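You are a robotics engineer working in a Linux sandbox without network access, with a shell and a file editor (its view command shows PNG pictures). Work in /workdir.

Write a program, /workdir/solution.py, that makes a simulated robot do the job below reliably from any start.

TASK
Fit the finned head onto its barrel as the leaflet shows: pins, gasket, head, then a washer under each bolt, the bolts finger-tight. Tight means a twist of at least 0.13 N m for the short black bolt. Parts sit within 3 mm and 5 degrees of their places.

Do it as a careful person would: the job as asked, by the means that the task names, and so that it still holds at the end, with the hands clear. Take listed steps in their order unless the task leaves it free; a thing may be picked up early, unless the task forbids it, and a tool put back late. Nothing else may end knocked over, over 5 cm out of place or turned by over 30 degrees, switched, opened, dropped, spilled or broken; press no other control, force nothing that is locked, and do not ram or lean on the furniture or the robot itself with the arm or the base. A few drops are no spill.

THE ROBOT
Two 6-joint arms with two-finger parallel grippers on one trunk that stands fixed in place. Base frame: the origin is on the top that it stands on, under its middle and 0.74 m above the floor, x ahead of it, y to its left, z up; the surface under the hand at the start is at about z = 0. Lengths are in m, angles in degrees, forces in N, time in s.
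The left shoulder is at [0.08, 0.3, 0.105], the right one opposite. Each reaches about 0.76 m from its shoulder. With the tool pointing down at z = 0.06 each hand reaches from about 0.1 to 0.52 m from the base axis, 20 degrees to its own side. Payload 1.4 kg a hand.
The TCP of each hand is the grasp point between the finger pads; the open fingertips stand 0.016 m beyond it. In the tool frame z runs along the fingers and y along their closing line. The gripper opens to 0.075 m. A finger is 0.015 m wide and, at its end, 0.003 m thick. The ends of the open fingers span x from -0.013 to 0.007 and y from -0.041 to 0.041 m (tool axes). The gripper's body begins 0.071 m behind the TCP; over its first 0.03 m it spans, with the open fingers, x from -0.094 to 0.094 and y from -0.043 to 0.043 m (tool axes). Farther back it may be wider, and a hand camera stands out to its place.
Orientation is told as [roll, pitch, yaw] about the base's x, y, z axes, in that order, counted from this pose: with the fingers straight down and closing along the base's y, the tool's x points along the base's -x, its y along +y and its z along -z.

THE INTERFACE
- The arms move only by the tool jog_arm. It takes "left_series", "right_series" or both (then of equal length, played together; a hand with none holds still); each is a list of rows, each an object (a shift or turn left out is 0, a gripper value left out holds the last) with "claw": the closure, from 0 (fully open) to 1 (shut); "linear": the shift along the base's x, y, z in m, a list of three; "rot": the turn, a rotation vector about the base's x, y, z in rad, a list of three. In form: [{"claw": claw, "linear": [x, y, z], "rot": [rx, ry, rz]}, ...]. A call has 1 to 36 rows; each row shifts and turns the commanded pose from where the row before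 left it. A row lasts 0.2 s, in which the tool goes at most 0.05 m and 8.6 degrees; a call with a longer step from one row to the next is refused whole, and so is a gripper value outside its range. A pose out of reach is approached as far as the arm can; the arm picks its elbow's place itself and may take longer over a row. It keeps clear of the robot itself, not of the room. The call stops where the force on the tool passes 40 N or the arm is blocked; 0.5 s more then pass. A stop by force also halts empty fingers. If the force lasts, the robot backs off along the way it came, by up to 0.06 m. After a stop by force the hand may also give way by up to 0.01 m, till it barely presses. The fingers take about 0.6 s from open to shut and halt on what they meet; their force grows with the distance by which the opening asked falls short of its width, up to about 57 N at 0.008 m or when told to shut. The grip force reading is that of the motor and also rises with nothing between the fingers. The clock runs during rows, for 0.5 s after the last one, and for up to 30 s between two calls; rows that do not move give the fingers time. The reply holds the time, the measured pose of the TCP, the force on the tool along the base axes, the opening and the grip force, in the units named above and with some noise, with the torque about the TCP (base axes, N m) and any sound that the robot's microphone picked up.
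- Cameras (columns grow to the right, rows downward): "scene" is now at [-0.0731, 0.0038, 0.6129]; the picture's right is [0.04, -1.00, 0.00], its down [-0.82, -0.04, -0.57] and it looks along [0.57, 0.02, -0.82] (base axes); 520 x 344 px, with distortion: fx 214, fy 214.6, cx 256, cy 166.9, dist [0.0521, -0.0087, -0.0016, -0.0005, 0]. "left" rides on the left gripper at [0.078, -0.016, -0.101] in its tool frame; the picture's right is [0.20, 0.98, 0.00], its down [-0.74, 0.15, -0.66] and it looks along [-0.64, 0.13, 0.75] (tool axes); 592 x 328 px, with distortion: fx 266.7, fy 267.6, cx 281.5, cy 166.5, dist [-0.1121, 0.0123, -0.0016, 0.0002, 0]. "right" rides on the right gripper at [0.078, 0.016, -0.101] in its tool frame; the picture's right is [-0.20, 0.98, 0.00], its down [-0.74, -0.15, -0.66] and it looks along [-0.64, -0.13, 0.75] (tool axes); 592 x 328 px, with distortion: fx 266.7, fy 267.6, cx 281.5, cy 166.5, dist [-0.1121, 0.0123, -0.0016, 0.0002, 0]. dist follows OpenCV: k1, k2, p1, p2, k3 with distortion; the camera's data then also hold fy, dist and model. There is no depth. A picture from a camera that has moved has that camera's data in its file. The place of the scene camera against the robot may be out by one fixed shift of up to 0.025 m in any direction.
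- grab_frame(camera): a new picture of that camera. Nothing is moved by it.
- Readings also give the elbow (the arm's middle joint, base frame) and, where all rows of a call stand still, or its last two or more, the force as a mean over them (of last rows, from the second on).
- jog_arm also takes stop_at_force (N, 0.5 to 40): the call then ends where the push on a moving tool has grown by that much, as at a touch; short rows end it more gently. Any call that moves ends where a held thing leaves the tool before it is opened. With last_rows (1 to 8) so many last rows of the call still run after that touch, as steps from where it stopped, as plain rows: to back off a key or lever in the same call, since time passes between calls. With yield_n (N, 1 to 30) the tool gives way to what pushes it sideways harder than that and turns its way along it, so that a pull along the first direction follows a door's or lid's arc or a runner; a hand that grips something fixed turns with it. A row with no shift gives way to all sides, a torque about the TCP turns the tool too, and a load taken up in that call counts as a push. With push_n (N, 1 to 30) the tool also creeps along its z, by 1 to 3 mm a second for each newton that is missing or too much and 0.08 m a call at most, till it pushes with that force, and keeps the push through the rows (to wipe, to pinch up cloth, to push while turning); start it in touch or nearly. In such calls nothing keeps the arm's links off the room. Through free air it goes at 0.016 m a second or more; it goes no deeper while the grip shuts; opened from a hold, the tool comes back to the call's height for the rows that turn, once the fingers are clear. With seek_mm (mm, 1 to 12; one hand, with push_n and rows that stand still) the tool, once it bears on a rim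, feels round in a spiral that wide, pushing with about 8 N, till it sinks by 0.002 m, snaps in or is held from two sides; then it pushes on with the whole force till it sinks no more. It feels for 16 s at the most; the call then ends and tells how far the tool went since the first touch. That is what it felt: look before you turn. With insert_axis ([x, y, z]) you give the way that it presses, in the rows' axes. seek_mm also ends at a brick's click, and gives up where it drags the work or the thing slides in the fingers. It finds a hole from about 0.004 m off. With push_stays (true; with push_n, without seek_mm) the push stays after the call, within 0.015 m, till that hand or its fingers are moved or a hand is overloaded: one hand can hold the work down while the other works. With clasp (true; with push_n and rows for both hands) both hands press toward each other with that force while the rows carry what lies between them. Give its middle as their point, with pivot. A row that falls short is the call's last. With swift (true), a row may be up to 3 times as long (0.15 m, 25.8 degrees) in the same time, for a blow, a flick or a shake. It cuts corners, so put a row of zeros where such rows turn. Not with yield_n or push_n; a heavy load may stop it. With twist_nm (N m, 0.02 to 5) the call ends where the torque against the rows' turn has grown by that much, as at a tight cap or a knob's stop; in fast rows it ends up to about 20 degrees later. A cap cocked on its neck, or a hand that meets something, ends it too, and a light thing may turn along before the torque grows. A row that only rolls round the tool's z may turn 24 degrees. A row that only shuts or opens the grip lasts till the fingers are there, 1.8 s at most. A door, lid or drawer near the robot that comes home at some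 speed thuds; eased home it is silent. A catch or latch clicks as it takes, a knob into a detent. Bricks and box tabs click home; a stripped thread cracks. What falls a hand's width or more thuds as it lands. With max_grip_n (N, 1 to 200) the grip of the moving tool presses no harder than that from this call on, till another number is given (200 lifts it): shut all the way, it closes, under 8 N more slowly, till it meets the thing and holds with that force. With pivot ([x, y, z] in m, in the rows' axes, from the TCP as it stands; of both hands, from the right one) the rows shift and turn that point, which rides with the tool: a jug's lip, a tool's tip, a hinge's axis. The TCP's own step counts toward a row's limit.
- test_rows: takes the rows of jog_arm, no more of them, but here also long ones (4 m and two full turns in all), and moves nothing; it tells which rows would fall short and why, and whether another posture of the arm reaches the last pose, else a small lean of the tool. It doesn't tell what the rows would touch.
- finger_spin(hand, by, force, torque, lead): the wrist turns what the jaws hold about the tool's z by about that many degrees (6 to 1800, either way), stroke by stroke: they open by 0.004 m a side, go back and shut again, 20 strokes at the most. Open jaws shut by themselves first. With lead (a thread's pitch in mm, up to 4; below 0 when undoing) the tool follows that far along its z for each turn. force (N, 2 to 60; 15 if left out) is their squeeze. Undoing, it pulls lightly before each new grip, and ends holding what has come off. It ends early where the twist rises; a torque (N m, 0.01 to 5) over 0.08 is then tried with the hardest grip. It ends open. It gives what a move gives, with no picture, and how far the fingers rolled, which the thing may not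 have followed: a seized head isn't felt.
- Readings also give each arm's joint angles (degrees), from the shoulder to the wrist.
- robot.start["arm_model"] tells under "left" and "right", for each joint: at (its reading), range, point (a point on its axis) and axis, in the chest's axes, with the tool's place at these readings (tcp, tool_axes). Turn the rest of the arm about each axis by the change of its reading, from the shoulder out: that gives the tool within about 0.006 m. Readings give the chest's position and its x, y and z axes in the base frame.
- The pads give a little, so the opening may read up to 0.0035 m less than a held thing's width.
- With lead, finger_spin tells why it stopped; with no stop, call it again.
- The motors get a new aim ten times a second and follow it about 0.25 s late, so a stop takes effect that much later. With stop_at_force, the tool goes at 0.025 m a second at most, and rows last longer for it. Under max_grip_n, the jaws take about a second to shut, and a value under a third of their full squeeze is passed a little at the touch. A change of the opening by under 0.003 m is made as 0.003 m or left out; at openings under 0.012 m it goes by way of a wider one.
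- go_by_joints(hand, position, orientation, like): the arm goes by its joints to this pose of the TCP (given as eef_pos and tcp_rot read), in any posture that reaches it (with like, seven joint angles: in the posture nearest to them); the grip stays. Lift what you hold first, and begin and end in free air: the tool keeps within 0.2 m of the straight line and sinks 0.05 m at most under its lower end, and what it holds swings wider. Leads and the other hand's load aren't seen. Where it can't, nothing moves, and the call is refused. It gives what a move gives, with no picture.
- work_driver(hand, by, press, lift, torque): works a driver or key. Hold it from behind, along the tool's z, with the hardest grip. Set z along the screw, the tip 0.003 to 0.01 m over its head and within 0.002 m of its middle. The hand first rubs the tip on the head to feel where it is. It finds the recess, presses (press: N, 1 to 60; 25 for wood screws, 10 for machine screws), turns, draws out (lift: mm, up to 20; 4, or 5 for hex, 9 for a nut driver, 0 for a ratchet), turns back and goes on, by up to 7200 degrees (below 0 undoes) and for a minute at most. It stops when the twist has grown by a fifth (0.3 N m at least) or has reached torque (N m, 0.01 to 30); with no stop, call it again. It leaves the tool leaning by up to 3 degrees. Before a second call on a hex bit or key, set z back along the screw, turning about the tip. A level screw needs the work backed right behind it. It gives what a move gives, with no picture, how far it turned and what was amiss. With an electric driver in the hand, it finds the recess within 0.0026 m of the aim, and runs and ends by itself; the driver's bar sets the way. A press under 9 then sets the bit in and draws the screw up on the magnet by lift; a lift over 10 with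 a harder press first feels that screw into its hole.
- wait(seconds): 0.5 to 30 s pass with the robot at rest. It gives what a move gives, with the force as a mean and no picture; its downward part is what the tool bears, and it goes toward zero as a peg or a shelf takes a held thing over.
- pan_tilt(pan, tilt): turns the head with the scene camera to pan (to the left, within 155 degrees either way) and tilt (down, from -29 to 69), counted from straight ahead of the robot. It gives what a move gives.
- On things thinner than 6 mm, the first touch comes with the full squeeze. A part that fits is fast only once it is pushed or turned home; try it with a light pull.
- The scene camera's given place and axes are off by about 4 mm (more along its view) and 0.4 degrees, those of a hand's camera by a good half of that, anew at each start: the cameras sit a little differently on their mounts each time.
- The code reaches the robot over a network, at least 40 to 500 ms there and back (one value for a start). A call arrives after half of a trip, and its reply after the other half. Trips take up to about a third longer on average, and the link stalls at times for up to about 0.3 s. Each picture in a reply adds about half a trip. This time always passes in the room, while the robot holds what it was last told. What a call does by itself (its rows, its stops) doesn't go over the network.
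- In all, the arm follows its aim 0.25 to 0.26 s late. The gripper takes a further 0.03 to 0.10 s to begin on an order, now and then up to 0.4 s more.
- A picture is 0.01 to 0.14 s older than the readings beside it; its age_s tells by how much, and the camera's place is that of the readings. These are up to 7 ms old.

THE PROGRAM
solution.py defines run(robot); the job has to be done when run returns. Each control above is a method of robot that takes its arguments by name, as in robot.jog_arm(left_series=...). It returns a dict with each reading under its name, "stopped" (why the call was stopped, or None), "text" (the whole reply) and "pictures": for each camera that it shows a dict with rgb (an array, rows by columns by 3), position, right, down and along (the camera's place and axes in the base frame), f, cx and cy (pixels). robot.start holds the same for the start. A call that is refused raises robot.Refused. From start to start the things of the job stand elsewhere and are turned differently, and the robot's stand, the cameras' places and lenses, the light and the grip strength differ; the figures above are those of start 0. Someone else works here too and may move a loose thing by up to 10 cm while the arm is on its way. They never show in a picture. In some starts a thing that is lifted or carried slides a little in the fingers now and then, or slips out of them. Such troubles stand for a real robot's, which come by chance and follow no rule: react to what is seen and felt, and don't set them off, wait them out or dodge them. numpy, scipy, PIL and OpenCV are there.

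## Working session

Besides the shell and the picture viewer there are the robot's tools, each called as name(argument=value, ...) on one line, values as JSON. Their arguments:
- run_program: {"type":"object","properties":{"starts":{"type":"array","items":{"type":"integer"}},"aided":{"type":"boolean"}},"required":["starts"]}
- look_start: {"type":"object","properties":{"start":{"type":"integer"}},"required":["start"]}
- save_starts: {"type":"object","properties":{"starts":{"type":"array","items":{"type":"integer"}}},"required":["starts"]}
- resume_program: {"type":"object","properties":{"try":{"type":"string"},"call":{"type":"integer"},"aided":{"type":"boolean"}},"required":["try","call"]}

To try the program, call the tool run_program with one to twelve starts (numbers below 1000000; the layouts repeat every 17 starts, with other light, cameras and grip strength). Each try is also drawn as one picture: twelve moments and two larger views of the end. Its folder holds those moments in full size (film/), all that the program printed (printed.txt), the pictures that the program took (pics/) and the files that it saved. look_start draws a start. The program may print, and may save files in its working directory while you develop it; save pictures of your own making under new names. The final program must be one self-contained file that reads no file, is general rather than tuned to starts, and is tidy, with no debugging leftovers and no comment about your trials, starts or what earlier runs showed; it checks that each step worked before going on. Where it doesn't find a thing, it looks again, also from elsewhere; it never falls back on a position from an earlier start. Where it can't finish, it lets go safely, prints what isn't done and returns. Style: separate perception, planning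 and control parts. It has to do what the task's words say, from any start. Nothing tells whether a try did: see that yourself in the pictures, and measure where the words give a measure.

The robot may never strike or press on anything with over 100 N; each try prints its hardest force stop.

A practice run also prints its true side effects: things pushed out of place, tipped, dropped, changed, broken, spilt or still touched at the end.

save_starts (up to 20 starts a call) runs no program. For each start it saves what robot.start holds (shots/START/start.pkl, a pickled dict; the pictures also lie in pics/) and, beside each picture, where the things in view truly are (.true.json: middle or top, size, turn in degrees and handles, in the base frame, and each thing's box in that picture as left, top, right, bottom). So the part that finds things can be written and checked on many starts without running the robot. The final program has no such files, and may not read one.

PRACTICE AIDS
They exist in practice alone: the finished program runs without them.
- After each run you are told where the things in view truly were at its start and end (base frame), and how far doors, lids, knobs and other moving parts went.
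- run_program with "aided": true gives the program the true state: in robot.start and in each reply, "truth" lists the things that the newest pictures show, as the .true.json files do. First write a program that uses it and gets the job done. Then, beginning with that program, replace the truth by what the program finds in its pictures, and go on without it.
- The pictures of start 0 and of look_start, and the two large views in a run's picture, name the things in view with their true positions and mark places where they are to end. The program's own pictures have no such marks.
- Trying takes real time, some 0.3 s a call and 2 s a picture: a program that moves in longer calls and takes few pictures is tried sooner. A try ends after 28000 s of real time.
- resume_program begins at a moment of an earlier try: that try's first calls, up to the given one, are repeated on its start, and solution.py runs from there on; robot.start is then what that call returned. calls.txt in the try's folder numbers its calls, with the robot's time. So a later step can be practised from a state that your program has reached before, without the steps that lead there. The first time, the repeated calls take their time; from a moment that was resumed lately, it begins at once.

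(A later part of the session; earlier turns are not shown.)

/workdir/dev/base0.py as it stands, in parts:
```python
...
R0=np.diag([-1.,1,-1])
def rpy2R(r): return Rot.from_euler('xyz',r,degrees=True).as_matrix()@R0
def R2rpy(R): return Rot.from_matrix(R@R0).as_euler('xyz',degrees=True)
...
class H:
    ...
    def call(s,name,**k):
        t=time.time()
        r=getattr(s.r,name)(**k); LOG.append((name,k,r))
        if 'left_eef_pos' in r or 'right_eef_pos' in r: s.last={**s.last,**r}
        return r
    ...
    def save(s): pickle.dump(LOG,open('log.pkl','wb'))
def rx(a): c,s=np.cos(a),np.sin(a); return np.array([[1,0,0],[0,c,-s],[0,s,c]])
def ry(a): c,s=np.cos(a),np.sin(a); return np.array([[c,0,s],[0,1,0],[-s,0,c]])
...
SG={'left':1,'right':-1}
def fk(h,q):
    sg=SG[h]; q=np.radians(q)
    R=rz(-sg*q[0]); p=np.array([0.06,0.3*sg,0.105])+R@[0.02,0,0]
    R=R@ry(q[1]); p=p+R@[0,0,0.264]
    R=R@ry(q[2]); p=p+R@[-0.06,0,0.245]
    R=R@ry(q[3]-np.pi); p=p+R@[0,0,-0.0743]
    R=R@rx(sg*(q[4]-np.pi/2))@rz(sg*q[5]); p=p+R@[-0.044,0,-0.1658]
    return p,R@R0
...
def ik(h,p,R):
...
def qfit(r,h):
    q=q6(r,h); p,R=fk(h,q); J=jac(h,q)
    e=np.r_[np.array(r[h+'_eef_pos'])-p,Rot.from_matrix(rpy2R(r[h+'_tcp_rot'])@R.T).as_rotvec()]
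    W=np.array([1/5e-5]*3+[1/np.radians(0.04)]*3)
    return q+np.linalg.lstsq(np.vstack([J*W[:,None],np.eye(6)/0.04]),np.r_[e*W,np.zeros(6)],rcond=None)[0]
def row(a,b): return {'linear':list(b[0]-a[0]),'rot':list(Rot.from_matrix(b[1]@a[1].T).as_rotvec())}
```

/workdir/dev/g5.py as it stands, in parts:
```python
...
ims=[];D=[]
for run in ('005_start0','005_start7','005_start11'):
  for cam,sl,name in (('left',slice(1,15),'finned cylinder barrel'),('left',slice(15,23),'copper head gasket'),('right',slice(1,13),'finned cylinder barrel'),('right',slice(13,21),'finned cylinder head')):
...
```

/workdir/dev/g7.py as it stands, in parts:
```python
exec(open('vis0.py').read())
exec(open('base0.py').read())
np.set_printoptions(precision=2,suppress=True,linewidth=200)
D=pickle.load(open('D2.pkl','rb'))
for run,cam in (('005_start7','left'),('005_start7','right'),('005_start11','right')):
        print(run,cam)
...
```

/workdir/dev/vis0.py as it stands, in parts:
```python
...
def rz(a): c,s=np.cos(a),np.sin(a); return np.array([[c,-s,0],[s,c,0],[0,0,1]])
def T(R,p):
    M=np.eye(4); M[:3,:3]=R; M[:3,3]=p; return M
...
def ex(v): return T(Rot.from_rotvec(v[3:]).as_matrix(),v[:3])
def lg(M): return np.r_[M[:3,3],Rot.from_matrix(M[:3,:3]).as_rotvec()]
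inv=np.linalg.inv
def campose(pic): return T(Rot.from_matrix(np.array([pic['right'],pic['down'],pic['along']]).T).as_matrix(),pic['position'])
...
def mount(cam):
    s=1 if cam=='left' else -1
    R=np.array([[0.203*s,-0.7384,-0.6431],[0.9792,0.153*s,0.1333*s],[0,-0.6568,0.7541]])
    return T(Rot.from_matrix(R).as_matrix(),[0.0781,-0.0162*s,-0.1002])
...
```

```bash
cd /workdir/dev; cat > g8.py <<'EOF'
exec(open('vis0.py').read())
exec(open('base0.py').read())
np.set_printoptions(precision=2,suppress=True,linewidth=200)
D=pickle.load(open('D2.pkl','rb'))
def grav(cam,q):
    # lever arms (m) of the hand's weight about each joint
    def cg(q):
        p,R=fk(cam,q); return (p+R@[-0.04,0,-0.12])[2]
    return np.array([(cg(q+1e-3*e)-cg(q))/np.radians(1e-3) for e in np.eye(6)])
for run in ('005_start0','005_start7','005_start11'):
  for cam in ('left','right'):
    ds=[d for d in D if d['run']==run and d['cam']==cam and d['sc']>0.64]
    prev=None
    for d in ds:
        Tr=campose(d['pic'])@inv(mount(cam)); d['q']=ik(cam,Tr[:3,3],Tr[:3,:3]); d['g']=grav(cam,d['q'])
        d['s']=np.sign(d['q']-prev) if prev is not None else np.zeros(6); prev=d['q']
        C=inv(d['H'])*0.3**2*3+np.diag([1e-4**2]*3+[3e-4**2]*3); d['L']=np.linalg.cholesky(inv(C)).T
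    names=sorted(set(d['name'] for d in ds))
    for mode in ('off','off+g','off+g+b','off+g+scale','off+g+base','off+g+base+b'):
        def errs(x):
            out=[]
            for d in ds:
                q=d['q']+x[:6]-x[12:18]*d['g']+x[18:24]*d['s']+x[24:30]*np.radians(d['q']-[0,0,90,70,90,0])
                p,R=fk(cam,q); B=T(np.eye(3),[0.06,0.3*SG[cam],0]); C=B@ex(x[30:36])@inv(B)@T(R,p)@mount(cam)@ex(x[6:12]); k=36+4*names.index(d['name'])
                O=d['O']@T(rz(x[k+3]),x[k:k+3]); out.append(lg(inv(d['M'])@inv(C)@O))
            return np.array(out)
        sig=np.r_[[3]*6,[0.002]*3,[0.005]*3,[5 if '+g' in mode else 1e-6]*6,[0.5 if mode.endswith('+b') else 1e-6]*6,[2 if 'scale' in mode else 1e-6]*6,np.array([0.005]*3+[0.02]*3)*(1 if 'base' in mode else 1e-6),[0.0005,0.0005,0.0005,0.006]*len(names)]
        o=least_squares(lambda y:np.r_[np.concatenate([d['L']@e for d,e in zip(ds,errs(y*sig))]),y],np.zeros(len(sig)),loss='soft_l1',f_scale=2,max_nfev=8)
        x=o.x*sig; e=errs(x)
        print(run[4:],cam,mode.ljust(13),'cost %4.0f'%o.cost,'mm',e[:,:3].std(0)*1000,'deg',np.degrees(e[:,3:].std(0)),'off',x[:6],'g',x[13:17],('b %s'%x[18:24]) if mode.endswith('+b') else ('sc %s'%x[24:30]) if 'scale' in mode else 'base %s %s'%(x[30:33]*1000,np.degrees(x[33:36])) if 'base' in mode else 'mount %s %s'%(x[6:9]*1000,np.degrees(x[9:12])))
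EOF
python3 g8.py | sed -e 's/  */ /g'
```

```text
start0 left off cost 1319 mm [1.43 0.65 1.8 ] deg [0.48 0.48 0.24] off [ 1.25 -1.3 1.83 -2.56 0.98 1.26] g [ 0. 0. 0. -0.] mount [ 0.35 -1.74 0.39] [-0.49 0.08 0.03]
start0 left off+g cost 2256 mm [2.72 1.54 1.43] deg [0.59 0.75 0.21] off [ 1.21 -0.39 0.36 -1.27 0.74 1.57] g [ 0.67 -0.44 -0.43 0.03] mount [-0.1 -0.26 -0.15] [-0.01 0. -0.01]
start0 left off+g+b cost 2164 mm [2.56 1.48 1.4 ] deg [0.58 0.76 0.15] off [ 1.14 -0.3 0.33 -1.25 0.7 1.55] g [ 0.51 -0.4 -0.48 0.07] b [-0.1 0.04 -0.02 -0.02 0.04 0.01]
start0 left off+g+scale cost 1479 mm [1.47 1.41 0.89] deg [0.58 0.72 0.55] off [ 0.41 -0.51 0.42 -1.22 0.83 1.15] g [ 0.27 0.02 -0.2 0.01] sc [ 1.28 0.6 -0.26 -0.07 0.03 0.32]
start0 left off+g+base cost 2001 mm [1.94 0.99 1.16] deg [0.42 0.64 0.22] off [ 0.81 -0.07 0.07 -1.33 0.41 1.18] g [ 0.43 -0.23 -0.18 0.02] base [-2.54 -0.3 -0.75] [ 0.22 -0.29 -0.12]
start0 left off+g+base+b cost 1369 mm [1.68 0.92 1.01] deg [0.38 0.62 0.15] off [ 0.62 -0.04 0.12 -1.5 0.58 1.03] g [ 0.5 -0.32 -0.29 0.04] b [-0.09 0.03 -0.01 -0.03 0.03 0.01]
start0 right off cost 1109 mm [1.98 1.96 1.45] deg [0.37 0.38 0.29] off [-1.02 0.34 0.52 1.06 -1.72 -1.12] g [ 0. 0. 0. -0.] mount [-0.33 -0. -0.12] [-0. -0.01 -0.01]
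start0 right off+g cost 1101 mm [1.92 1.94 1.57] deg [0.36 0.37 0.29] off [-1.01 0.19 0.38 1. -1.66 -1.07] g [ 0.53 0.59 0.3 -0.03] mount [-0.32 0.02 -0.1 ] [-0. -0.01 -0.01]
start0 right off+g+b cost 1080 mm [1.94 1.92 1.5 ] deg [0.36 0.37 0.29] off [-1.01 0.2 0.38 0.99 -1.67 -1.06] g [ 0.59 0.58 0.29 -0.03] b [-0.01 -0.04 0.02 0.02 0. -0.01]
start0 right off+g+scale cost 617 mm [0.98 1.07 0.84] deg [0.3 0.4 0.27] off [-2.13 0.38 0.18 0.93 -2.58 -2.12] g [-0.38 1.46 0.93 -0.19] sc [ 0.61 -1.01 -0.72 -0.59 0.37 -0.25]
start0 right off+g+base cost 581 mm [1.68 1.14 1.03] deg [0.25 0.35 0.21] off [-1.13 0.17 0.18 1.22 -2.59 -1.73] g [ 0.84 0.89 0.63 -0.07] base [ 1.16 -1.28 0.3 ] [ 0.1 0.05 -0.16]
start0 right off+g+base+b cost 994 mm [1.82 1.89 1.42] deg [0.37 0.37 0.29] off [-0.79 0.22 0.39 0.98 -1.72 -1.08] g [ 0.56 0.58 0.28 -0.02] b [-0.01 -0.04 0.01 0.01 -0. -0.01]
start7 left off cost 815 mm [0.92 0.83 0.54] deg [0.54 0.31 0.23] off [-0.01 0.18 0.61 -0.45 0.15 -2.14] g [ 0. 0. 0. -0.] mount [-0.97 2. -0.32] [-0.29 0.04 0.11]
start7 left off+g cost 658 mm [0.82 0.55 0.48] deg [0.5 0.32 0.23] off [ 0.01 -0.49 -1.12 0.04 0.1 -2.14] g [ 2.24 4.46 3.42 -0.42] mount [-0.83 0.19 1.84] [-0.21 0.05 0.11]
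start7 left off+g+b cost 594 mm [0.69 0.47 0.51] deg [0.5 0.33 0.17] off [-0.01 -0.28 -0.81 -0.25 0.12 -2.1 ] g [1.94 4.22 2.4 1.07] b [-0.18 0.03 -0.02 -0.03 -0.04 0.01]
start7 left off+g+scale cost 562 mm [0.84 0.56 0.44] deg [0.53 0.26 0.24] off [ 0.46 -0.54 -0.77 -0.29 0.29 -1.92] g [2.61 4.23 7. 0.44] sc [-0.56 -0.57 -0.25 0.57 0.02 -0.01]
start7 left off+g+base cost 377 mm [0.85 0.55 0.37] deg [0.46 0.26 0.2 ] off [ 0. 0.03 -0.23 0.75 0.14 -1.76] g [1.6 0.07 5.58 0.94] base [ 4.3 -1.59 -4.11] [ 0.1 -1.1 -0. ]
start7 left off+g+base+b cost 327 mm [0.61 0.47 0.35] deg [0.48 0.23 0.14] off [-0.08 0.28 0.03 0.12 0.01 -1.81] g [0.92 1.5 1.96 0.33] b [-0.18 0.01 -0.03 -0.07 -0.17 -0.07]
start7 right off cost 1409 mm [1.8 2.16 3.57] deg [0.3 0.3 0.4] off [-0.44 2.07 -0.7 3.13 2.85 -4.81] g [-0. 0. 0. 0.] mount [-2.98 2.74 3.16] [ 0.11 -0.14 0.01]
start7 right off+g cost 1659 mm [1.78 2.68 2.41] deg [0.77 0.59 0.44] off [-0.49 2.19 -0.04 1.83 3.07 -4.86] g [-2.2 1.03 0.8 -0.56] mount [-0.97 0.93 1.27] [ 0.03 -0.04 -0.03]
start7 right off+g+b cost 1544 mm [1.33 2.53 2.77] deg [0.8 0.72 0.42] off [-0.43 2.04 -0.11 1.71 3.29 -4.74] g [-1.81 1.66 1.08 -0.58] b [-0.07 -0.28 0.08 0.09 -0.02 -0.06]
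start7 right off+g+scale cost 1489 mm [1.4 1.39 2.72] deg [0.7 1.16 0.89] off [ 0.38 3.16 -0.94 2.32 3.81 -6.22] g [ 0.52 -0.07 0.54 -0.64] sc [-0.21 -1.78 0.14 -0. 2.41 -1.72]
start7 right off+g+base cost 2676 mm [1.72 3.79 2.19] deg [1.62 0.36 0.4 ] off [-0.58 0.37 1.3 0.82 3. -2.5 ] g [-0.16 1.1 0.1 -0.06] base [ 1.29 -0.76 -0.34] [-0.13 -0.07 -0.08]
start7 right off+g+base+b cost 1887 mm [1.64 2.4 2.3 ] deg [1.3 0.68 0.47] off [ 0.01 0.65 1.21 0.93 3.47 -3.29] g [-0.98 1.04 0.09 -0.17] b [-0.06 -0.03 0.08 0.01 0.02 0.01]
start11 left off cost 2366 mm [2.44 4.21 0.78] deg [0.58 0.4 0.43] off [-1.98 0.88 -0.05 1.59 -0.95 -0.45] g [ 0. -0. 0. -0.] mount [0.24 0.8 0.96] [-0.03 -0. -0.02]
start11 left off+g cost 2377 mm [2.6 4.15 0.83] deg [0.53 0.38 0.45] off [-1.95 0.78 -0.3 1.53 -0.9 -0.36] g [ 0.31 0.88 0.71 -0.18] mount [0.2 0.65 0.82] [-0.02 -0. -0.01]
start11 left off+g+b cost 2416 mm [2.69 4.57 0.74] deg [0.49 0.36 0.43] off [-1.78 0.68 -0.12 1.48 -0.77 -0.11] g [ 0.45 0.65 0.51 -0.11] b [-0.13 -0.04 0.02 0. 0.06 0.04]
start11 left off+g+scale cost 2644 mm [2.69 4.01 0.98] deg [0.3 0.3 0.69] off [-1.3 0.44 0.32 1.05 -0.4 0.17] g [ 0.36 0.61 0.24 -0.03] sc [-0.52 -0.19 -0.27 -0.11 0.21 -0.05]
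start11 left off+g+base cost 2201 mm [2.65 3.67 0.71] deg [0.49 0.33 0.48] off [-1.32 0.46 0.07 1.48 -0.73 -0. ] g [ 0.46 0.57 0.36 -0.1 ] base [2.45 0.97 0.43] [0.02 0.12 0.19]
start11 left off+g+base+b cost 2311 mm [2.81 3.91 0.7 ] deg [0.43 0.33 0.47] off [-1.3 0.46 0.15 1.29 -0.61 0.15] g [ 0.51 0.46 0.26 -0.07] b [-0.07 -0.03 0.02 -0. 0.04 0.03]
start11 right off cost 1231 mm [3.63 2.09 2.22] deg [0.39 0.48 0.36] off [-2.35 1.62 -0.62 4.2 1.1 0.51] g [-0. -0. 0. 0.] mount [-0.82 0.47 -0.79] [ 0.1 -0.03 0.03]
start11 right off+g cost 1090 mm [3.12 1.73 1.29] deg [0.69 0.69 0.36] off [-2.67 1.04 0.46 2.6 0.56 0.07] g [-1.76 2.18 1.35 -0.21] mount [-0.65 0.12 -0.43] [ 0.01 -0.05 -0. ]
start11 right off+g+b cost 1167 mm [3.68 1.36 1.76] deg [0.73 0.55 0.31] off [-2.58 0.29 1.15 2.13 1.06 0.35] g [-0.58 1.38 0.45 -0.18] b [-0.13 -0.07 0.1 -0.1 0.11 -0.05]
start11 right off+g+scale cost 1175 mm [3.5 1.94 1.11] deg [0.79 0.62 0.26] off [-1.92 0.34 1.37 1.97 0.75 0.14] g [-0.11 1.36 0.33 -0.05] sc [-0.75 -0.36 0.34 -0.23 0.19 -0.27]
start11 right off+g+base cost 1358 mm [3.45 1.78 1.79] deg [0.77 0.69 0.35] off [-2.11 0.12 1.45 2.05 0.75 0.22] g [-0.17 1.25 0.2 -0.06] base [ 0.42 -0.68 0.33] [ 0.09 0.05 -0.31]
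start11 right off+g+base+b cost 1199 mm [3.69 1.54 1.66] deg [0.7 0.65 0.34] off [-2.2 0.22 1.39 2.03 0.82 0.22] g [-0.12 1.24 0.23 -0.05] b [-0.04 -0.04 0.05 -0.05 0.04 -0.02]
```

```bash
cd /workdir/dev; python3 - <<'EOF'
s=open('g8.py').read()
s=s.replace("""        o=least_squares(lambda y:np.r_[np.concatenate([d['L']@e for d,e in zip(ds,errs(y*sig))]),y],np.zeros(len(sig)),loss='soft_l1',f_scale=2,max_nfev=8)
        x=o.x*sig; e=errs(x)""","""        F=lambda y:np.concatenate([d['L']@e for d,e in zip(ds,errs(y*sig))]); y=np.zeros(len(sig))
        for it in range(3):
            r=F(y); J=np.stack([(F(y+1e-4*e)-r)/1e-4 if s>2e-6 else 0*r for e,s in zip(np.eye(len(y)),sig)],1); dy=0*y; w=np.ones(len(r))
            for k in range(10):
                dy=-np.linalg.solve((J.T*w)@J+np.eye(len(y)),(J.T*w)@r+y); w=1/np.sqrt(1+((r+J@dy)/2)**2)
            y=y+dy
        class o: cost=(4*(np.sqrt(1+(F(y)/2)**2)-1)).sum()+y@y/2
        x=y*sig; e=errs(x)""")
s=s.replace("('off','off+g','off+g+b','off+g+scale','off+g+base','off+g+base+b')","('off','off+g','off+g+b','off+g+scale','off+g+base')")
open('g8.py','w').write(s)
EOF
python3 g8.py | sed -e 's/  */ /g'
```

```text
start0 left off cost 778 mm [0.67 0.57 0.77] deg [0.46 0.38 0.23] off [ 0.88 -0.73 0.93 -2.65 0.77 -0.12] g [0. 0. 0. 0.] mount [ 0.84 -1.66 1.79] [-0.32 -0.12 -0.15]
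start0 left off+g cost 580 mm [0.66 0.48 0.35] deg [0.45 0.43 0.23] off [ 0.92 -2.99 4.45 -3.27 0.78 -0.06] g [ 4.61 -7.94 8.03 4.77] mount [ 0.79 -0.14 0.33] [-0.23 -0.1 -0.13]
start0 left off+g+b cost 478 mm [0.55 0.35 0.35] deg [0.47 0.42 0.18] off [ 0.91 -2.55 3.76 -3.11 0.81 0.2 ] g [ 4.04 -6.5 5.38 6.27] b [-0.12 -0.01 -0.03 -0.05 -0.06 -0.02]
start0 left off+g+scale cost 486 mm [0.62 0.41 0.35] deg [0.33 0.37 0.24] off [ 0.64 -5.57 8.42 -4.1 0.7 -0.35] g [ 13.01 -18.87 14.14 10.27] sc [ 0.51 -2.76 -0.82 -0.88 0.8 0.12]
start0 left off+g+base cost 325 mm [0.64 0.46 0.37] deg [0.28 0.2 0.21] off [ 0.2 -0.34 2.19 -3.53 0.52 0.41] g [ 2.31 -2.79 7.9 4.41] base [-6.59 -0.53 3.11] [ 0.08 -1.24 -0.03]
start0 right off cost 355 mm [0.99 0.81 0.61] deg [0.23 0.41 0.16] off [-1.65 0.24 0.51 1.34 -2.73 -1.24] g [0. 0. 0. 0.] mount [ 0.1 -0.47 -0.99] [ 0.01 -0.23 -0.23]
start0 right off+g cost 319 mm [0.84 0.84 0.76] deg [0.23 0.36 0.16] off [-1.59 0.43 -2.17 1.83 -2.63 -1.27] g [ 0.4 6.94 -1.08 4.62] mount [-0.3 -2.31 0.38] [-0.14 -0.17 -0.15]
start0 right off+g+b cost 242 mm [0.66 0.64 0.7 ] deg [0.24 0.36 0.15] off [-1.63 0.56 -0.81 1.68 -2.75 -1.31] g [0.46 1.65 4.65 7.83] b [-0.11 -0.06 0.01 -0.07 -0.04 -0.1 ]
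start0 right off+g+scale cost 298 mm [0.79 0.88 0.69] deg [0.23 0.37 0.14] off [-1.12 1.22 -2.86 1.09 -2.66 -1.4 ] g [-2.63 11.91 0.95 -2.47] sc [-0.54 0.41 -0.33 0.73 -0.28 -0.16]
start0 right off+g+base cost 264 mm [0.75 0.87 0.58] deg [0.27 0.33 0.17] off [-0.74 -0.48 -0.88 2.37 -3.02 -0.96] g [0.11 1.81 0.37 3.05] base [ 7.35 -4.36 -5.09] [-0.86 -0.07 -0.11]
start7 left off cost 669 mm [0.84 0.71 0.44] deg [0.55 0.28 0.25] off [ 0.16 -0.22 0.5 0.08 0.32 -2.47] g [0. 0. 0. 0.] mount [-0.57 1.04 0.48] [-0.3 -0.02 0.04]
start7 left off+g cost 569 mm [0.85 0.52 0.51] deg [0.51 0.28 0.26] off [ 0.13 -0.65 -1.03 0.55 0.28 -2.52] g [2.18 2.88 7.07 8.47] mount [-0.58 -1.54 2.9 ] [-0.34 -0.01 0.05]
start7 left off+g+b cost 474 mm [0.66 0.39 0.55] deg [0.53 0.3 0.2 ] off [ 0.16 -0.53 -1.47 0.51 0.29 -2.37] g [2.28 4.56 4.58 9.13] b [-0.16 0.02 -0.01 -0.04 -0.07 -0. ]
start7 left off+g+scale cost 531 mm [0.85 0.55 0.39] deg [0.49 0.25 0.25] off [ 0.4 -0.61 0.04 -0.58 0.32 -2.48] g [1.6 3.72 9.81 2.08] sc [-0.48 -0.53 -0.72 0.42 0.08 -0.01]
start7 left off+g+base cost 367 mm [0.84 0.53 0.37] deg [0.46 0.24 0.2 ] off [-0.01 -0.06 -0.15 0.79 0.11 -1.72] g [ 2.15 -0.21 7.11 6.37] base [ 4.65 -1.53 -3.66] [ 0.12 -1.17 0. ]
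start7 right off cost 674 mm [0.91 1.24 0.77] deg [0.15 0.37 0.33] off [-1.01 1.21 0.99 2.53 2.23 -4.57] g [0. 0. 0. 0.] mount [-1.41 5.07 2.52] [ 0.58 -0.37 -0.28]
start7 right off+g cost 483 mm [1.04 0.82 0.82] deg [0.29 0.27 0.36] off [-0.81 3.71 -1.22 2.97 2.62 -4.69] g [ -4.24 1.46 7.83 -21.61] mount [-1.99 1.77 3.28] [ 0.33 -0.11 -0.02]
start7 right off+g+b cost 389 mm [1.02 0.56 0.72] deg [0.31 0.3 0.28] off [-0.94 3.58 -1.37 2.84 2.48 -4.75] g [ -4.17 2.43 4.78 -21.62] b [-0.12 -0.03 0. -0.03 -0.05 -0.4 ]
start7 right off+g+scale cost 426 mm [1.02 0.87 0.8 ] deg [0.29 0.34 0.31] off [-0.14 3.3 -0.73 1.61 2.61 -5.2 ] g [-3.63 3.99 7.94 -3.74] sc [-0.71 -0.25 -0.17 0.84 1.36 -0.57]
start7 right off+g+base cost 226 mm [0.77 0.72 0.41] deg [0.14 0.23 0.27] off [ 0.3 0.02 3.44 3.51 1.88 -4.52] g [ 0.33 -9.39 14.09 -1.2 ] base [17.89 4.22 -3.51] [-0.75 -0.92 0.04]
start11 left off cost 653 mm [0.62 1.09 0.56] deg [0.43 0.31 0.17] off [-1.42 -0.31 0.51 1.98 -0.69 0.7 ] g [0. 0. 0. 0.] mount [0.84 1.58 5.56] [ 0.17 0.08 -0.01]
start11 left off+g cost 479 mm [0.58 0.96 0.61] deg [0.33 0.26 0.17] off [-1.36 0.11 -3.84 2.81 -0.59 0.73] g [ 1.36 10.09 0.46 2.97] mount [ 1.17 -1.38 8.11] [ 0.06 0.02 -0.07]
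start11 left off+g+b cost 364 mm [0.58 0.72 0.55] deg [0.32 0.25 0.12] off [-1.34 0.3 -3.58 2.74 -0.57 0.89] g [ 1.15 9.1 1.2 10.31] b [-0.13 -0.03 0. 0.01 -0.03 -0.04]
start11 left off+g+scale cost 410 mm [0.54 0.94 0.57] deg [0.32 0.25 0.16] off [-0.68 1.02 -4.32 2.23 -0.61 0.7 ] g [-1.49 13.78 2.57 -3.25] sc [-1.14 0.36 -0.31 0.52 -0.59 -0.09]
start11 left off+g+base cost 334 mm [0.42 0.86 0.45] deg [0.23 0.22 0.18] off [-0.1 -0.79 -0.37 3.18 -0.81 1.31] g [1.92 0.08 5.63 4.09] base [12.27 3.34 -5.96] [ 0.06 -0.58 0.01]
start11 right off cost 844 mm [2.05 1.75 0.92] deg [0.28 0.54 0.24] off [-2.53 0.65 1.1 3.42 0.72 1.19] g [0. 0. 0. 0.] mount [-1.98 1.25 -3.88] [ 0.31 -0. 0.12]
start11 right off+g cost 440 mm [0.84 0.91 0.62] deg [0.78 0.58 0.21] off [-2.64 4.69 -1.02 4.07 0.56 -0.25] g [ -6.95 -3.29 21.54 -23.36] mount [-2.83 -2.41 -1.51] [0.05 0.21 0.33]
start11 right off+g+b cost 340 mm [0.69 0.87 0.68] deg [0.7 0.46 0.22] off [-2.58 4.65 -0.47 3.65 0.63 0.48] g [ -6.61 -3.6 20.71 -18.59] b [-0.17 -0.04 -0.02 -0.04 0.02 -0.19]
start11 right off+g+scale cost 396 mm [0.9 0.87 0.62] deg [0.63 0.7 0.23] off [-1.92 5.07 -1.45 2.44 0.56 0.02] g [-9.3 4.2 21.8 -0.65] sc [-0.78 0.35 -0.48 1.25 1.47 -0.22]
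start11 right off+g+base cost 290 mm [1.02 0.63 0.42] deg [0.28 0.39 0.14] off [-0.18 -0.14 1.8 4.69 0.37 1.8 ] g [-0.39 -4.46 8.79 -7.1 ] base [21.25 -1.73 -5.39] [-0.65 -0.4 -0.03]
```

```bash
cd /workdir/dev; cat > g9.py <<'EOF'
exec(open('vis0.py').read())
exec(open('base0.py').read())
np.set_printoptions(precision=2,suppress=True,linewidth=200)
D=pickle.load(open('D2.pkl','rb'))
def chain(h,q,e):
    sg=SG[h]; q=np.radians(q); Z=np.zeros(3); I=np.eye(3)
    M=T(I,[0.06,0.3*sg,0.0])@ex(e[0])@T(rz(-sg*q[0]),[0,0,0.105])@T(I,[0.02,0,0])@ex(e[1])@T(ry(q[1]),Z)@T(I,[0,0,0.264])@ex(e[2])@T(ry(q[2]),Z)@T(I,[-0.06,0,0.245])@ex(e[3])@T(ry(q[3]-np.pi),Z)@T(I,[0,0,-0.0743])@ex(e[4])@T(rx(sg*(q[4]-np.pi/2)),Z)@ex(e[5])@T(rz(sg*q[5]),Z)@T(R0,[-0.044,0,-0.1658])
    return M
def grav(cam,q):
    def cg(q):
        p,R=fk(cam,q); return (p+R@[-0.04,0,-0.12])[2]
    return np.array([(cg(q+1e-3*e)-cg(q))/np.radians(1e-3) for e in np.eye(6)])
lab=[f'off{i}' for i in range(1,7)]+[f'mnt_{a}' for a in 'xyzXYZ']+[f'g{i}' for i in range(1,7)]+[f'b{i}' for i in range(1,7)]+[f'{t}{i}' for t in ('s','c','s2','c2') for i in range(1,7)]+[f'L{i}{a}' for i in range(6) for a in 'xyzXYZ']+[f'gs{i}' for i in range(1,7)]
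u=np.array([1e-3]*3+[np.pi/180]*3); NP=len(lab)
sets=[]
for run in ('005_start0','005_start7','005_start11'):
  for cam in ('left','right'):
    ds=[d for d in D if d['run']==run and d['cam']==cam and d['sc']>0.64]; prev=None
    for d in ds:
        Tr=campose(d['pic'])@inv(mount(cam)); d['q']=ik(cam,Tr[:3,3],Tr[:3,:3]); d['g']=grav(cam,d['q'])
        d['s']=np.sign(d['q']-prev) if prev is not None else np.zeros(6); prev=d['q']
        C=inv(d['H'])*0.3**2*3+np.diag([2e-4**2]*3+[1e-3**2]*3); d['L']=np.linalg.cholesky(inv(C)).T
    names=sorted(set(d['name'] for d in ds))
    def errs(x):
        out=[]
        for d in ds:
            a=np.radians(d['q']); f=x[24:48].reshape(4,6)
            q=d['q']+x[:6]-x[12:18]*d['g']*5+x[18:24]*d['s']+f[0]*np.sin(a)+f[1]*np.cos(a)+f[2]*np.sin(2*a)+f[3]*np.cos(2*a)-x[84:90]*np.tanh(d['g']/0.01)
            C=chain(cam,q,x[48:84].reshape(6,6)*u)@mount(cam)@ex(x[6:12]*u); k=NP+4*names.index(d['name'])
            O=d['O']@T(rz(x[k+3]*0.005),x[k:k+3]*0.0004); out.append(lg(inv(d['M'])@inv(C)@O))
        return np.array(out)
    F=lambda x:np.concatenate([d['L']@e for d,e in zip(ds,errs(x))]); x=np.zeros(NP+8)
    sig=np.r_[[3]*6,[2]*3,[.3]*3,[.5]*6,[.1]*6,[.3]*24,[3,3,3,.3,.3,.3]*6,[.1]*6,[1]*8]
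    for it in range(2):
        r=F(x); J=np.stack([(F(x+1e-4*e)-r)/1e-4 for e in np.eye(len(x))],1); y=J@x-r
        x=np.linalg.solve(J.T@J+np.diag(sig**-2),J.T@y)
    sets.append((J,y,ds))
v=sig**2; W=[np.ones(len(y)) for J,y,ds in sets]; s2=1
for it in range(300):
    num=0*v; den=0*v; X=[]; rs=0; dof=0
    for k,(J,y,ds) in enumerate(sets):
        S=inv((J.T*W[k])@J/s2+np.diag(1/v)); m=S@((J.T*W[k])@y)/s2; X.append(m); num+=m*m; g=1-np.diag(S)/v; den+=g
        r=y-J@m; W[k]=1/(1+(r*r/s2)/9); rs+=(W[k]*r*r).sum(); dof+=len(y)-g.sum()
    v=np.maximum(num/np.maximum(den,1e-9),1e-8); v[NP:]=1; s2=rs/dof*1.2
print('s',s2**.5); X=np.array(X)
for i in range(NP):
    if v[i]**.5>0.04: print(lab[i],round(v[i]**.5,2),X[:,i])
for (J,y,ds),m in zip(sets,X):
    e=np.array([inv(d['L'])@r for d,r in zip(ds,(y-J@m).reshape(-1,6))]); print(e.std(0)/u)
EOF
python3 g9.py | sed -e 's/  */ /g'
```

```text
s 1.7094331893216554
off2 0.44 [ 0.45 0.03 0.38 0.53 -0.23 -0.12]
off3 1.14 [0.68 0.56 0.77 1.11 0.57 1.97]
off4 0.06 [-0. 0. -0. 0. 0. 0.]
off5 0.92 [ 0.22 -1.06 0.02 0.7 -0.34 0.24]
off6 2.14 [ 0.42 -0.98 -1.73 -3.93 1.54 2.16]
mnt_x 1.21 [ 0.14 -0.14 -0.45 -1.52 1.16 -2.15]
mnt_y 0.98 [-0.43 0.1 1.54 0.23 1.05 0.33]
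mnt_z 3.15 [ 1.49 -1.34 0.85 3.36 4.93 -4.2 ]
mnt_X 0.07 [-0.01 -0.04 -0.08 0.04 -0.02 -0.05]
mnt_Z 0.17 [-0.23 -0.08 -0.18 -0.06 0.04 0.09]
g2 0.17 [0.18 0.1 0.16 0.09 0.18 0.07]
g4 0.26 [0.06 0.03 0.23 0.18 0.21 0.01]
b1 0.13 [-0.13 -0.12 -0.16 -0.1 -0.12 -0.14]
b4 0.04 [-0.01 -0.03 -0.04 -0.06 -0. -0.04]
b5 0.05 [-0.02 -0.02 -0.06 -0.04 -0.02 0.01]
b6 0.07 [-0.04 -0.05 -0.06 -0.08 0.02 -0.08]
s25 0.27 [-0.38 -0.05 -0.3 0. 0.07 -0.08]
L0x 13.51 [-7.53 8.87 4.49 18.03 12.51 21.25]
L0y 2.55 [-0.15 -3.55 -1.02 1.53 4.12 -1.64]
L0z 0.84 [ 0.03 -0.38 -0.06 -0.25 -0.19 -0.16]
L0X 0.07 [ 0.06 -0.01 0.04 -0.03 0. -0. ]
L0Y 1.1 [-1.2 -0.74 -1.33 -1.44 -0.79 -0.86]
L1y 0.11 [ 0.03 -0.01 0.02 -0. 0.01 0.02]
L1z 2.48 [ 0.28 -3.28 -0.51 -2.14 -1.61 -1.34]
L1Y 0.07 [ 0.01 0. 0.01 0.01 -0.01 -0. ]
L1Z 0.41 [-0.21 -0.72 -0.09 0.52 0.01 -0.18]
L2y 0.11 [ 0.03 -0.01 0.02 -0. 0.01 0.02]
L2X 0.16 [-0.07 -0.02 0.04 0.16 0.05 0.28]
L2Y 0.22 [0.02 0.02 0.03 0.04 0.02 0.07]
L3y 0.1 [ 0.02 -0. 0.01 -0. 0. 0.01]
L3Y 1.7 [-3. 0.28 -0.56 0.12 1.76 1.17]
L4y 0.09 [ 0.02 -0. 0.01 -0. 0. 0.01]
L4X 0.1 [ 0. 0.01 0. -0.01 -0. -0. ]
L4Y 2.02 [-0.1 1.34 0.35 3.5 0.4 2.59]
L5X 1.23 [ 0.38 1.9 0.06 -1.2 -0.54 -0.42]
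L5Z 0.3 [ 0.01 0.02 -0.03 0.08 0.03 -0.04]
gs4 0.2 [0.06 0.17 0.14 0.19 0.21 0.29]
gs5 0.25 [0.28 0.21 0.28 0.12 0.07 0.26]
[0.39 0.31 0.35 0.27 0.19 0.12]
[0.63 0.52 0.53 0.22 0.32 0.14]
[0.51 0.38 0.38 0.44 0.23 0.12]
[0.75 0.44 0.45 0.15 0.23 0.21]
[0.5 0.62 0.43 0.23 0.21 0.11]
[0.56 0.32 0.48 0.16 0.34 0.12]
```

```bash
cd /workdir/dev; cat > e5.py <<'EOF'
import sys
def run(robot):
    sys.stdout=open('out.txt','w'); np.set_printoptions(precision=2,suppress=True,linewidth=200)
    h=H(robot); A=('left','right'); rng=np.random.default_rng(0)
    cmd={}
    def sync(a,q):
        p,R=fk(a,q); h.call('go_by_joints',hand=a,position=list(p),orientation=list(R2rpy(R)),like=list(np.insert(q,2,0))); cmd[a]=q
    def play(seqs):
        k={}
        for a in A:
            P=[fk(a,q) for q in [cmd[a]]+list(seqs[a])]; k[a+'_series']=[row(x,y) for x,y in zip(P,P[1:])]; cmd[a]=seqs[a][-1]
        r=h.call('jog_arm',**k); return {a:qfit(r,a) for a in A}
    q0={'right':ik('right',[0.36,-0.15,0.14],rpy2R([0,-20,15])),'left':ik('left',[0.33,0.15,0.15],rpy2R([0,-20,-15]))}
    for a in A: sync(a,q0[a])
    def rep(tag,q,t): print(tag,*[x for a in A for x in (q[a]-t[a],(fk(a,q[a])[0]-fk(a,t[a])[0])*1000,'|')])
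    dl=np.array([1,-1,-1,-1,1,1.]); d0=np.array([0.35,1.0,0.9,0.6,0.7,0.5])
    for amp,n in ((2.0,2),(1.2,1)):
        d={a:d0.copy() for a in A}
        for i in range(7):
            t={a:q0[a]+rng.normal(0,0.15,6) for a in A}
            q=play({a:[t[a]+dl*(amp+d0)]*3+[t[a]+dl*(amp+d0)*(1-(k+1)/n)-dl*d[a]*(k+1)/n for k in range(n)]+[t[a]-dl*d[a]]*4+[t[a]] for a in A}); rep('ilc',q,t)
            for a in A: d[a]+=(q[a]-t[a])*dl*(1 if i==0 else 0.6)
        print(d)
    for a1,a2,n,hold in ((3,1,16,1),(4,1,30,1),(2.2,0.8,14,2)):
        for i in range(4):
            t={a:q0[a]+rng.normal(0,0.6,6) for a in A}
            q=play({a:[t[a]+dl*d0*s*(-1)**k for k,s in enumerate(np.linspace(a1,a2,n)) for _ in range(hold)]+[t[a]] for a in A}); rep(f'dither{n}',q,t)
    for hold in (1,2):
      for s in (1.2,1.5,1.8,2.1,2.4,2.7,3.0,3.5):
        for sg in (1,-1):
            t=q; q=play({a:[t[a]+dl*d0*s*sg]*hold+[t[a]]*2 for a in A}); print('pulse',hold,s*sg,*[(q[a]-t[a])*dl for a in A])
    t=q; r=h.call('wait',seconds=5); rep('drift',{a:qfit(r,a) for a in A},t)
    h.save()
EOF
cat base0.py e5.py > ../solution.py
```

```text
(no output)
```

run_program(starts=[10])

```text
start 10: the program crashed; ended at 3 s after 3 calls; force stops 0; side effects: none; picture: runs/007_start10/film.png
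truly, at the start (base frame, m): finned cylinder barrel middle [0.308, 0.069, 0.045], turned -90.0 degrees; copper head gasket middle [0.317, 0.382, 0.023], turned -80.0 degrees; finned cylinder head middle [0.231, -0.118, 0.036], turned -66.0 degrees; thick washer middle [0.263, -0.244, 0.018], turned -88.0 degrees; thick washer middle [0.264, -0.294, 0.018], turned -88.0 degrees; thick washer middle [0.322, -0.242, 0.018], turned -88.0 degrees; thick washer middle [0.324, -0.292, 0.018], turned -88.0 degrees; short black bolt middle [0.387, -0.32, 0.013], turned -144.0 degrees; short black bolt middle [0.39, -0.159, 0.037], turned -88.0 degrees; short black bolt middle [0.33, -0.141, 0.016], turned 160.0 degrees; short black bolt middle [0.28, -0.347, 0.008], turned -68.0 degrees; gasket board middle [0.322, 0.348, 0.011], turned -80.0 degrees; bolt board middle [0.316, -0.187, 0.019], turned -88.0 degrees; leaflet middle [0.542, -0.002, 0.133], turned -89.0 degrees; white wiping cloth middle [0.254, -0.623, 0.018], its own corners [[0.295, -0.707, 0.001], [0.218, -0.67, 0.001], [0.207, -0.623, 0.001], [0.29, -0.493, 0.001]], 30% lying open
truly, at the end (base frame, m): finned cylinder barrel middle [0.308, 0.069, 0.045], turned -90.0 degrees; copper head gasket middle [0.317, 0.382, 0.023], turned -80.0 degrees; finned cylinder head middle [0.231, -0.118, 0.036], turned -66.0 degrees; thick washer middle [0.263, -0.244, 0.018], turned -88.0 degrees; thick washer middle [0.264, -0.294, 0.018], turned -88.0 degrees; thick washer middle [0.322, -0.242, 0.018], turned -88.0 degrees; thick washer middle [0.324, -0.292, 0.018], turned -88.0 degrees; short black bolt middle [0.387, -0.32, 0.013], turned -144.0 degrees; short black bolt middle [0.39, -0.159, 0.037],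 turned -88.0 degrees; short black bolt middle [0.33, -0.141, 0.016], turned 160.0 degrees; short black bolt middle [0.28, -0.347, 0.008], turned -68.0 degrees; bolt board middle [0.316, -0.187, 0.019], turned -88.0 degrees; leaflet middle [0.542, -0.002, 0.133], turned -89.0 degrees; gasket board middle [0.322, 0.348, 0.011], turned -80.0 degrees
Traceback (most recent call last):
  File "solution.py", line 97, in run
    q=play({a:[t[a]+dl*(amp+d0)]*3+[t[a]+dl*(amp+d0)*(1-(k+1)/n)-dl*d[a]*(k+1)/n for k in range(n)]+[t[a]-dl*d[a]]*4+[t[a]] for a in A}); rep('ilc',q,t)
  File "solution.py", line 88, in play
    r=h.call('jog_arm',**k); return {a:qfit(r,a) for a in A}
  File "solution.py", line 11, in call
    r=getattr(s.r,name)(**k); LOG.append((name,k,r))
Refused: row 1 steps farther than a row can; nothing moved
```

```bash
cd /workdir; cat runs/007_start10/out.txt | sed -e 's/  */ /g' -e 's/0\./\./g'
```

```text
(no output)
```

```bash
cd /workdir/dev; sed -i 's/dl=np.array(\[1,-1,-1,-1,1,1.\])/dl=np.array([1,-1,1,-1,1,1.])/' e5.py; cat base0.py e5.py > ../solution.py
```

```text
(no output)
```

run_program(starts=[10])

```text
start 10: the program ran to its end; ended at 161 s after 61 calls; force stops 0; side effects: none; picture: runs/008_start10/film.png
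truly, at the start (base frame, m): finned cylinder barrel middle [0.308, 0.069, 0.045], turned -90.0 degrees; copper head gasket middle [0.317, 0.382, 0.023], turned -80.0 degrees; finned cylinder head middle [0.231, -0.118, 0.036], turned -66.0 degrees; thick washer middle [0.263, -0.244, 0.018], turned -88.0 degrees; thick washer middle [0.264, -0.294, 0.018], turned -88.0 degrees; thick washer middle [0.322, -0.242, 0.018], turned -88.0 degrees; thick washer middle [0.324, -0.292, 0.018], turned -88.0 degrees; short black bolt middle [0.387, -0.32, 0.013], turned -144.0 degrees; short black bolt middle [0.39, -0.159, 0.037], turned -88.0 degrees; short black bolt middle [0.33, -0.141, 0.016], turned 160.0 degrees; short black bolt middle [0.28, -0.347, 0.008], turned -68.0 degrees; gasket board middle [0.322, 0.348, 0.011], turned -80.0 degrees; bolt board middle [0.316, -0.187, 0.019], turned -88.0 degrees; leaflet middle [0.542, -0.002, 0.133], turned -89.0 degrees; white wiping cloth middle [0.254, -0.623, 0.018], its own corners [[0.295, -0.707, 0.001], [0.218, -0.67, 0.001], [0.207, -0.623, 0.001], [0.29, -0.493, 0.001]], 30% lying open
truly, at the end (base frame, m): finned cylinder barrel middle [0.308, 0.069, 0.045], turned -90.0 degrees; copper head gasket middle [0.317, 0.382, 0.023], turned -80.0 degrees; finned cylinder head middle [0.231, -0.118, 0.036], turned -66.0 degrees; thick washer middle [0.263, -0.244, 0.018], turned -88.0 degrees; thick washer middle [0.264, -0.294, 0.018], turned -88.0 degrees; thick washer middle [0.322, -0.242, 0.018], turned -88.0 degrees; thick washer middle [0.324, -0.292, 0.018], turned -88.0 degrees; short black bolt middle [0.387, -0.32, 0.013], turned -144.0 degrees; short black bolt middle [0.39, -0.159, 0.037],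 turned -88.0 degrees; short black bolt middle [0.33, -0.141, 0.016], turned 160.0 degrees; short black bolt middle [0.28, -0.347, 0.008], turned -68.0 degrees; bolt board middle [0.316, -0.187, 0.019], turned -88.0 degrees; gasket board middle [0.322, 0.348, 0.011], turned -80.0 degrees; leaflet middle [0.542, -0.002, 0.133], turned -89.0 degrees
```

```bash
cd /workdir; cat runs/008_start10/out.txt | sed -e 's/  */ /g' -e 's/\b0\./\./g'
```

```text
ilc [-.09 -.04 .83 -.45 -.24 .21] [-1.33 .31 -3.69] | [-.12 .11 .33 -.22 -.13 -.07] [-.13 -.48 -2.16] |
ilc [-.02 -.14 -.02 .02 .07 -.07] [.09 .4 .82] | [ .22 -.26 .29 -.1 .08 .05] [-1.29 .59 . ] |
ilc [-. .43 -.57 .3 -.24 -.08] [ .78 -1.16 .52] | [ .13 .03 -.19 .15 .17 .03] [. .35 .75] |
ilc [ .19 .18 -.14 -.11 .07 .16] [ .56 -1.41 -.14] | [-.03 -.2 .34 -.06 -.07 .08] [-1.12 -.46 -.6 ] |
ilc [ .03 -.23 .33 -.24 .07 .22] [-.4 .12 -.34] | [-. -.07 .03 .02 .16 -.08] [ . -.58 .24] |
ilc [ .16 .13 -.31 .3 .19 -.02] [-.14 -.28 .72] | [-.05 .08 .1 -.16 -.2 -.01] [ .14 .38 -.85] |
ilc [ .14 .01 -.4 .46 .01 -.06] [-.7 -.38 1.68] | [ .09 .18 -.41 .13 .13 .17] [.96 .82 1.04] |
{'left': array([.56, .82, 1.06, .61, .56, .8 ]), 'right': array([.45, 1.04, 1.33, .83, .72, .57])}
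ilc [ .05 .03 .45 -.15 -.17 .32] [-1.35 -.38 -2.33] | [-.21 .07 .27 -.29 -.06 -.03] [ .61 -.91 -1.6 ] |
ilc [ .02 .21 -.13 -.06 .03 -.16] [ .81 -.37 -.33] | [ .15 -.12 .15 -.07 .08 .25] [-.68 .57 -.03] |
ilc [-.03 -.27 .04 -.03 .01 . ] [-.11 .29 1.17] | [ .06 -.34 .57 -.33 . .1 ] [-1.16 -.12 -.86] |
ilc [ .15 -.41 .77 -.46 .11 .07] [-1.43 .18 -1.55] | [ .15 -.02 -.02 .13 -.03 -.03] [-.86 .63 .1 ] |
ilc [-.07 .14 .04 -.05 -.21 -.23] [ .1 -.12 -.89] | [-.02 .06 -.35 .23 .12 .01] [ .62 -.19 1.33] |
ilc [-.32 .21 -.04 -.08 -.16 -.22] [ 1.24 .91 -.82] | [ .03 -.25 .22 .01 -.03 .2 ] [-1.1 -.09 .26] |
ilc [-.14 .02 -.13 -.07 -.07 -.2 ] [1.01 .26 .64] | [-.04 .13 -.13 . -.23 -.32] [ .4 .42 -.09] |
{'left': array([.16, 1.02, 1.67, 1.2 , .35, .39]), 'right': array([.34, 1.25, 1.44, .91, .59, .61])}
dither16 [-.15 -.09 .34 -.26 .02 -.36] [ .24 1.21 -1.11] | [-.19 -.39 .58 -.22 .25 -.07] [-.57 -2.39 -.64] |
dither16 [-.04 -.16 .81 -.24 -.02 -.26] [-1.8 1.41 -3.15] | [ .01 -.43 .38 .05 .08 .19] [-1.73 -.9 .43] |
dither16 [ . -.36 .85 -.43 .06 .21] [-1.49 .85 -2.23] | [ .07 -.13 .41 .06 .02 -.11] [-1.89 -.65 -1.41] |
dither16 [-.02 -.2 .73 .05 -. -.3 ] [-2.65 1.91 -2.8 ] | [-.11 -.39 .69 -.36 -.29 .12] [-1.44 -.42 -1.09] |
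dither30 [ .02 -.07 .41 -.25 -.13 .18] [-.77 -.28 -1.59] | [-.01 . .15 .03 -.23 .08] [-.91 .27 -.78] |
dither30 [ .07 -.06 .5 -.05 .01 -.08] [-1.65 .6 -2.27] | [-.08 -.08 .36 -.09 -.15 .06] [-.94 -.46 -1.35] |
dither30 [-.02 -.07 .69 -.5 .04 .2 ] [-.46 .36 -2.82] | [-.03 .08 .39 -.27 -.21 .02] [-.57 .21 -2.28] |
dither30 [-.12 .1 .03 .03 -.13 -.03] [ .01 .34 -.65] | [-.03 -.22 .53 -.21 .02 .13] [-1.16 -.72 -1.3 ] |
dither14 [ .12 .09 .44 -.09 .04 -.02] [-1.35 .18 -2.65] | [ .09 -.04 .32 -.21 -.13 .16] [-.87 .71 -1.29] |
dither14 [-.14 .06 .13 .04 -.01 -.2 ] [-.15 1.1 -.98] | [ .08 -.22 .39 -.17 -.09 .01] [-1.16 .22 -.66] |
dither14 [ .06 .08 .1 .08 .13 -.08] [-.54 .4 -1. ] | [ .06 .17 .3 -.1 .03 .15] [-.75 .03 -2.36] |
dither14 [-.19 .07 .36 -.1 . -.04] [-.26 1.4 -2.12] | [ .1 .17 .25 -.11 -.15 -.05] [-.83 .69 -2.14] |
pulse 1 1.2 [-.02 .02 .02 .02 .11 -.01] [-. -.02 .02 .02 . . ]
pulse 1 -1.2 [-.07 . -.01 .01 -.11 .02] [ . -. . -. . .]
pulse 1 1.5 [-. .01 .31 .07 .06 .01] [ . -. . -. . .]
pulse 1 -1.5 [-.07 -.03 -.01 -.01 -.1 -.04] [-.03 .02 .05 .04 -.03 .03]
pulse 1 1.8 [ .01 .03 .2 .01 .07 -.03] [ . .01 .23 .13 .03 -.05]
pulse 1 -1.8 [-.01 -.09 .01 -. -.09 .04] [-.01 -.01 -.01 .01 -.1 -.01]
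pulse 1 2.1 [.09 .29 .6 .18 .29 . ] [ .07 .01 .11 -.02 .1 .04]
pulse 1 -2.1 [-.05 -.14 .03 .01 -.23 .04] [-.03 -.23 . -.02 -.13 .05]
pulse 1 2.4 [.07 .37 .68 .23 .41 .03] [ .01 .22 .56 .13 -.01 .06]
pulse 1 -2.4 [ .02 -.82 -.25 -.1 -.3 .04] [-.06 -.52 -.37 -.23 -.13 -.02]
pulse 1 2.7 [-.02 .49 .62 .26 .42 -.01] [.02 .36 .87 .29 .07 .02]
pulse 1 -2.7 [-.26 -.93 -.02 .01 -.4 -.08] [-.02 -.65 -.45 -.24 -.19 . ]
pulse 1 3.0 [-.13 .95 1.19 .52 .3 .03] [-.03 .81 1.24 .48 .18 .08]
pulse 1 -3.0 [-.23 -.82 -.36 -.12 -.51 -.24] [-.12 -.92 -.72 -.35 -.43 -.28]
pulse 1 3.5 [.02 1.27 1.4 .43 .41 .15] [-.05 1.18 1.7 .74 .32 .16]
pulse 1 -3.5 [-.39 -1.29 -.81 -.3 -.61 -.3 ] [-.17 -1.27 -.5 -.49 -.5 -.23]
pulse 2 1.2 [-.02 -.08 .02 -.04 .19 -.01] [.15 .1 .56 .35 .02 .07]
pulse 2 -1.2 [-.03 .01 .01 .01 -.22 -.01] [-.02 -.08 -.03 -.02 -.1 -.01]
pulse 2 1.5 [-.03 .33 .58 .04 .23 -.01] [.06 .02 .33 .07 .1 .28]
pulse 2 -1.5 [-.11 -.04 -.03 -.02 -.22 -.05] [ .03 -.28 -.04 -.01 -.08 -.08]
pulse 2 1.8 [ .01 .61 .95 .25 .29 -.04] [.1 .25 .76 .23 .2 .2 ]
pulse 2 -1.8 [-.33 -.62 . -.03 -.46 -.19] [ .15 -.77 -.24 -.18 -.12 .09]
pulse 2 2.1 [-.04 1. .98 .28 .52 .02] [.28 .62 1.07 .36 .21 .38]
pulse 2 -2.1 [-.43 -1.23 -.48 -.31 -.61 -.23] [ .21 -.89 -.41 -.3 -.13 .08]
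pulse 2 2.4 [-.05 1.13 1. .28 .42 -.05] [.11 .88 1.01 .54 .32 .34]
pulse 2 -2.4 [-.16 -1.1 -.41 -.37 -.36 -.14] [ .1 -1.29 -1.09 -.67 -.51 -.13]
pulse 2 2.7 [.12 1.18 1.48 .52 .43 .4 ] [.2 1.09 1.53 .9 .51 .43]
pulse 2 -2.7 [-.32 -1.2 -.6 -.4 -.51 -.27] [-.19 -1.31 -.77 -.47 -.72 -.31]
pulse 2 3.0 [.12 .92 1.44 .53 .91 .35] [.2 .9 1.43 1.06 .49 .58]
pulse 2 -3.0 [-.11 -.76 -.48 -.51 -.42 -.18] [-.11 -1.37 -.79 -.61 -.8 -.47]
pulse 2 3.5 [.01 1.05 1.75 .89 .5 .59] [.27 .97 1.54 1.11 .66 .71]
pulse 2 -3.5 [-.61 -.86 -.59 -.52 -.66 -.82] [-.34 -1.42 -.84 -.51 -.74 -.34]
drift [ .06 -.02 .11 -.03 .06 -.02] [-.4 .08 -.39] | [ .06 -.06 .09 -.08 .13 .13] [-.09 .01 -.11] |
```

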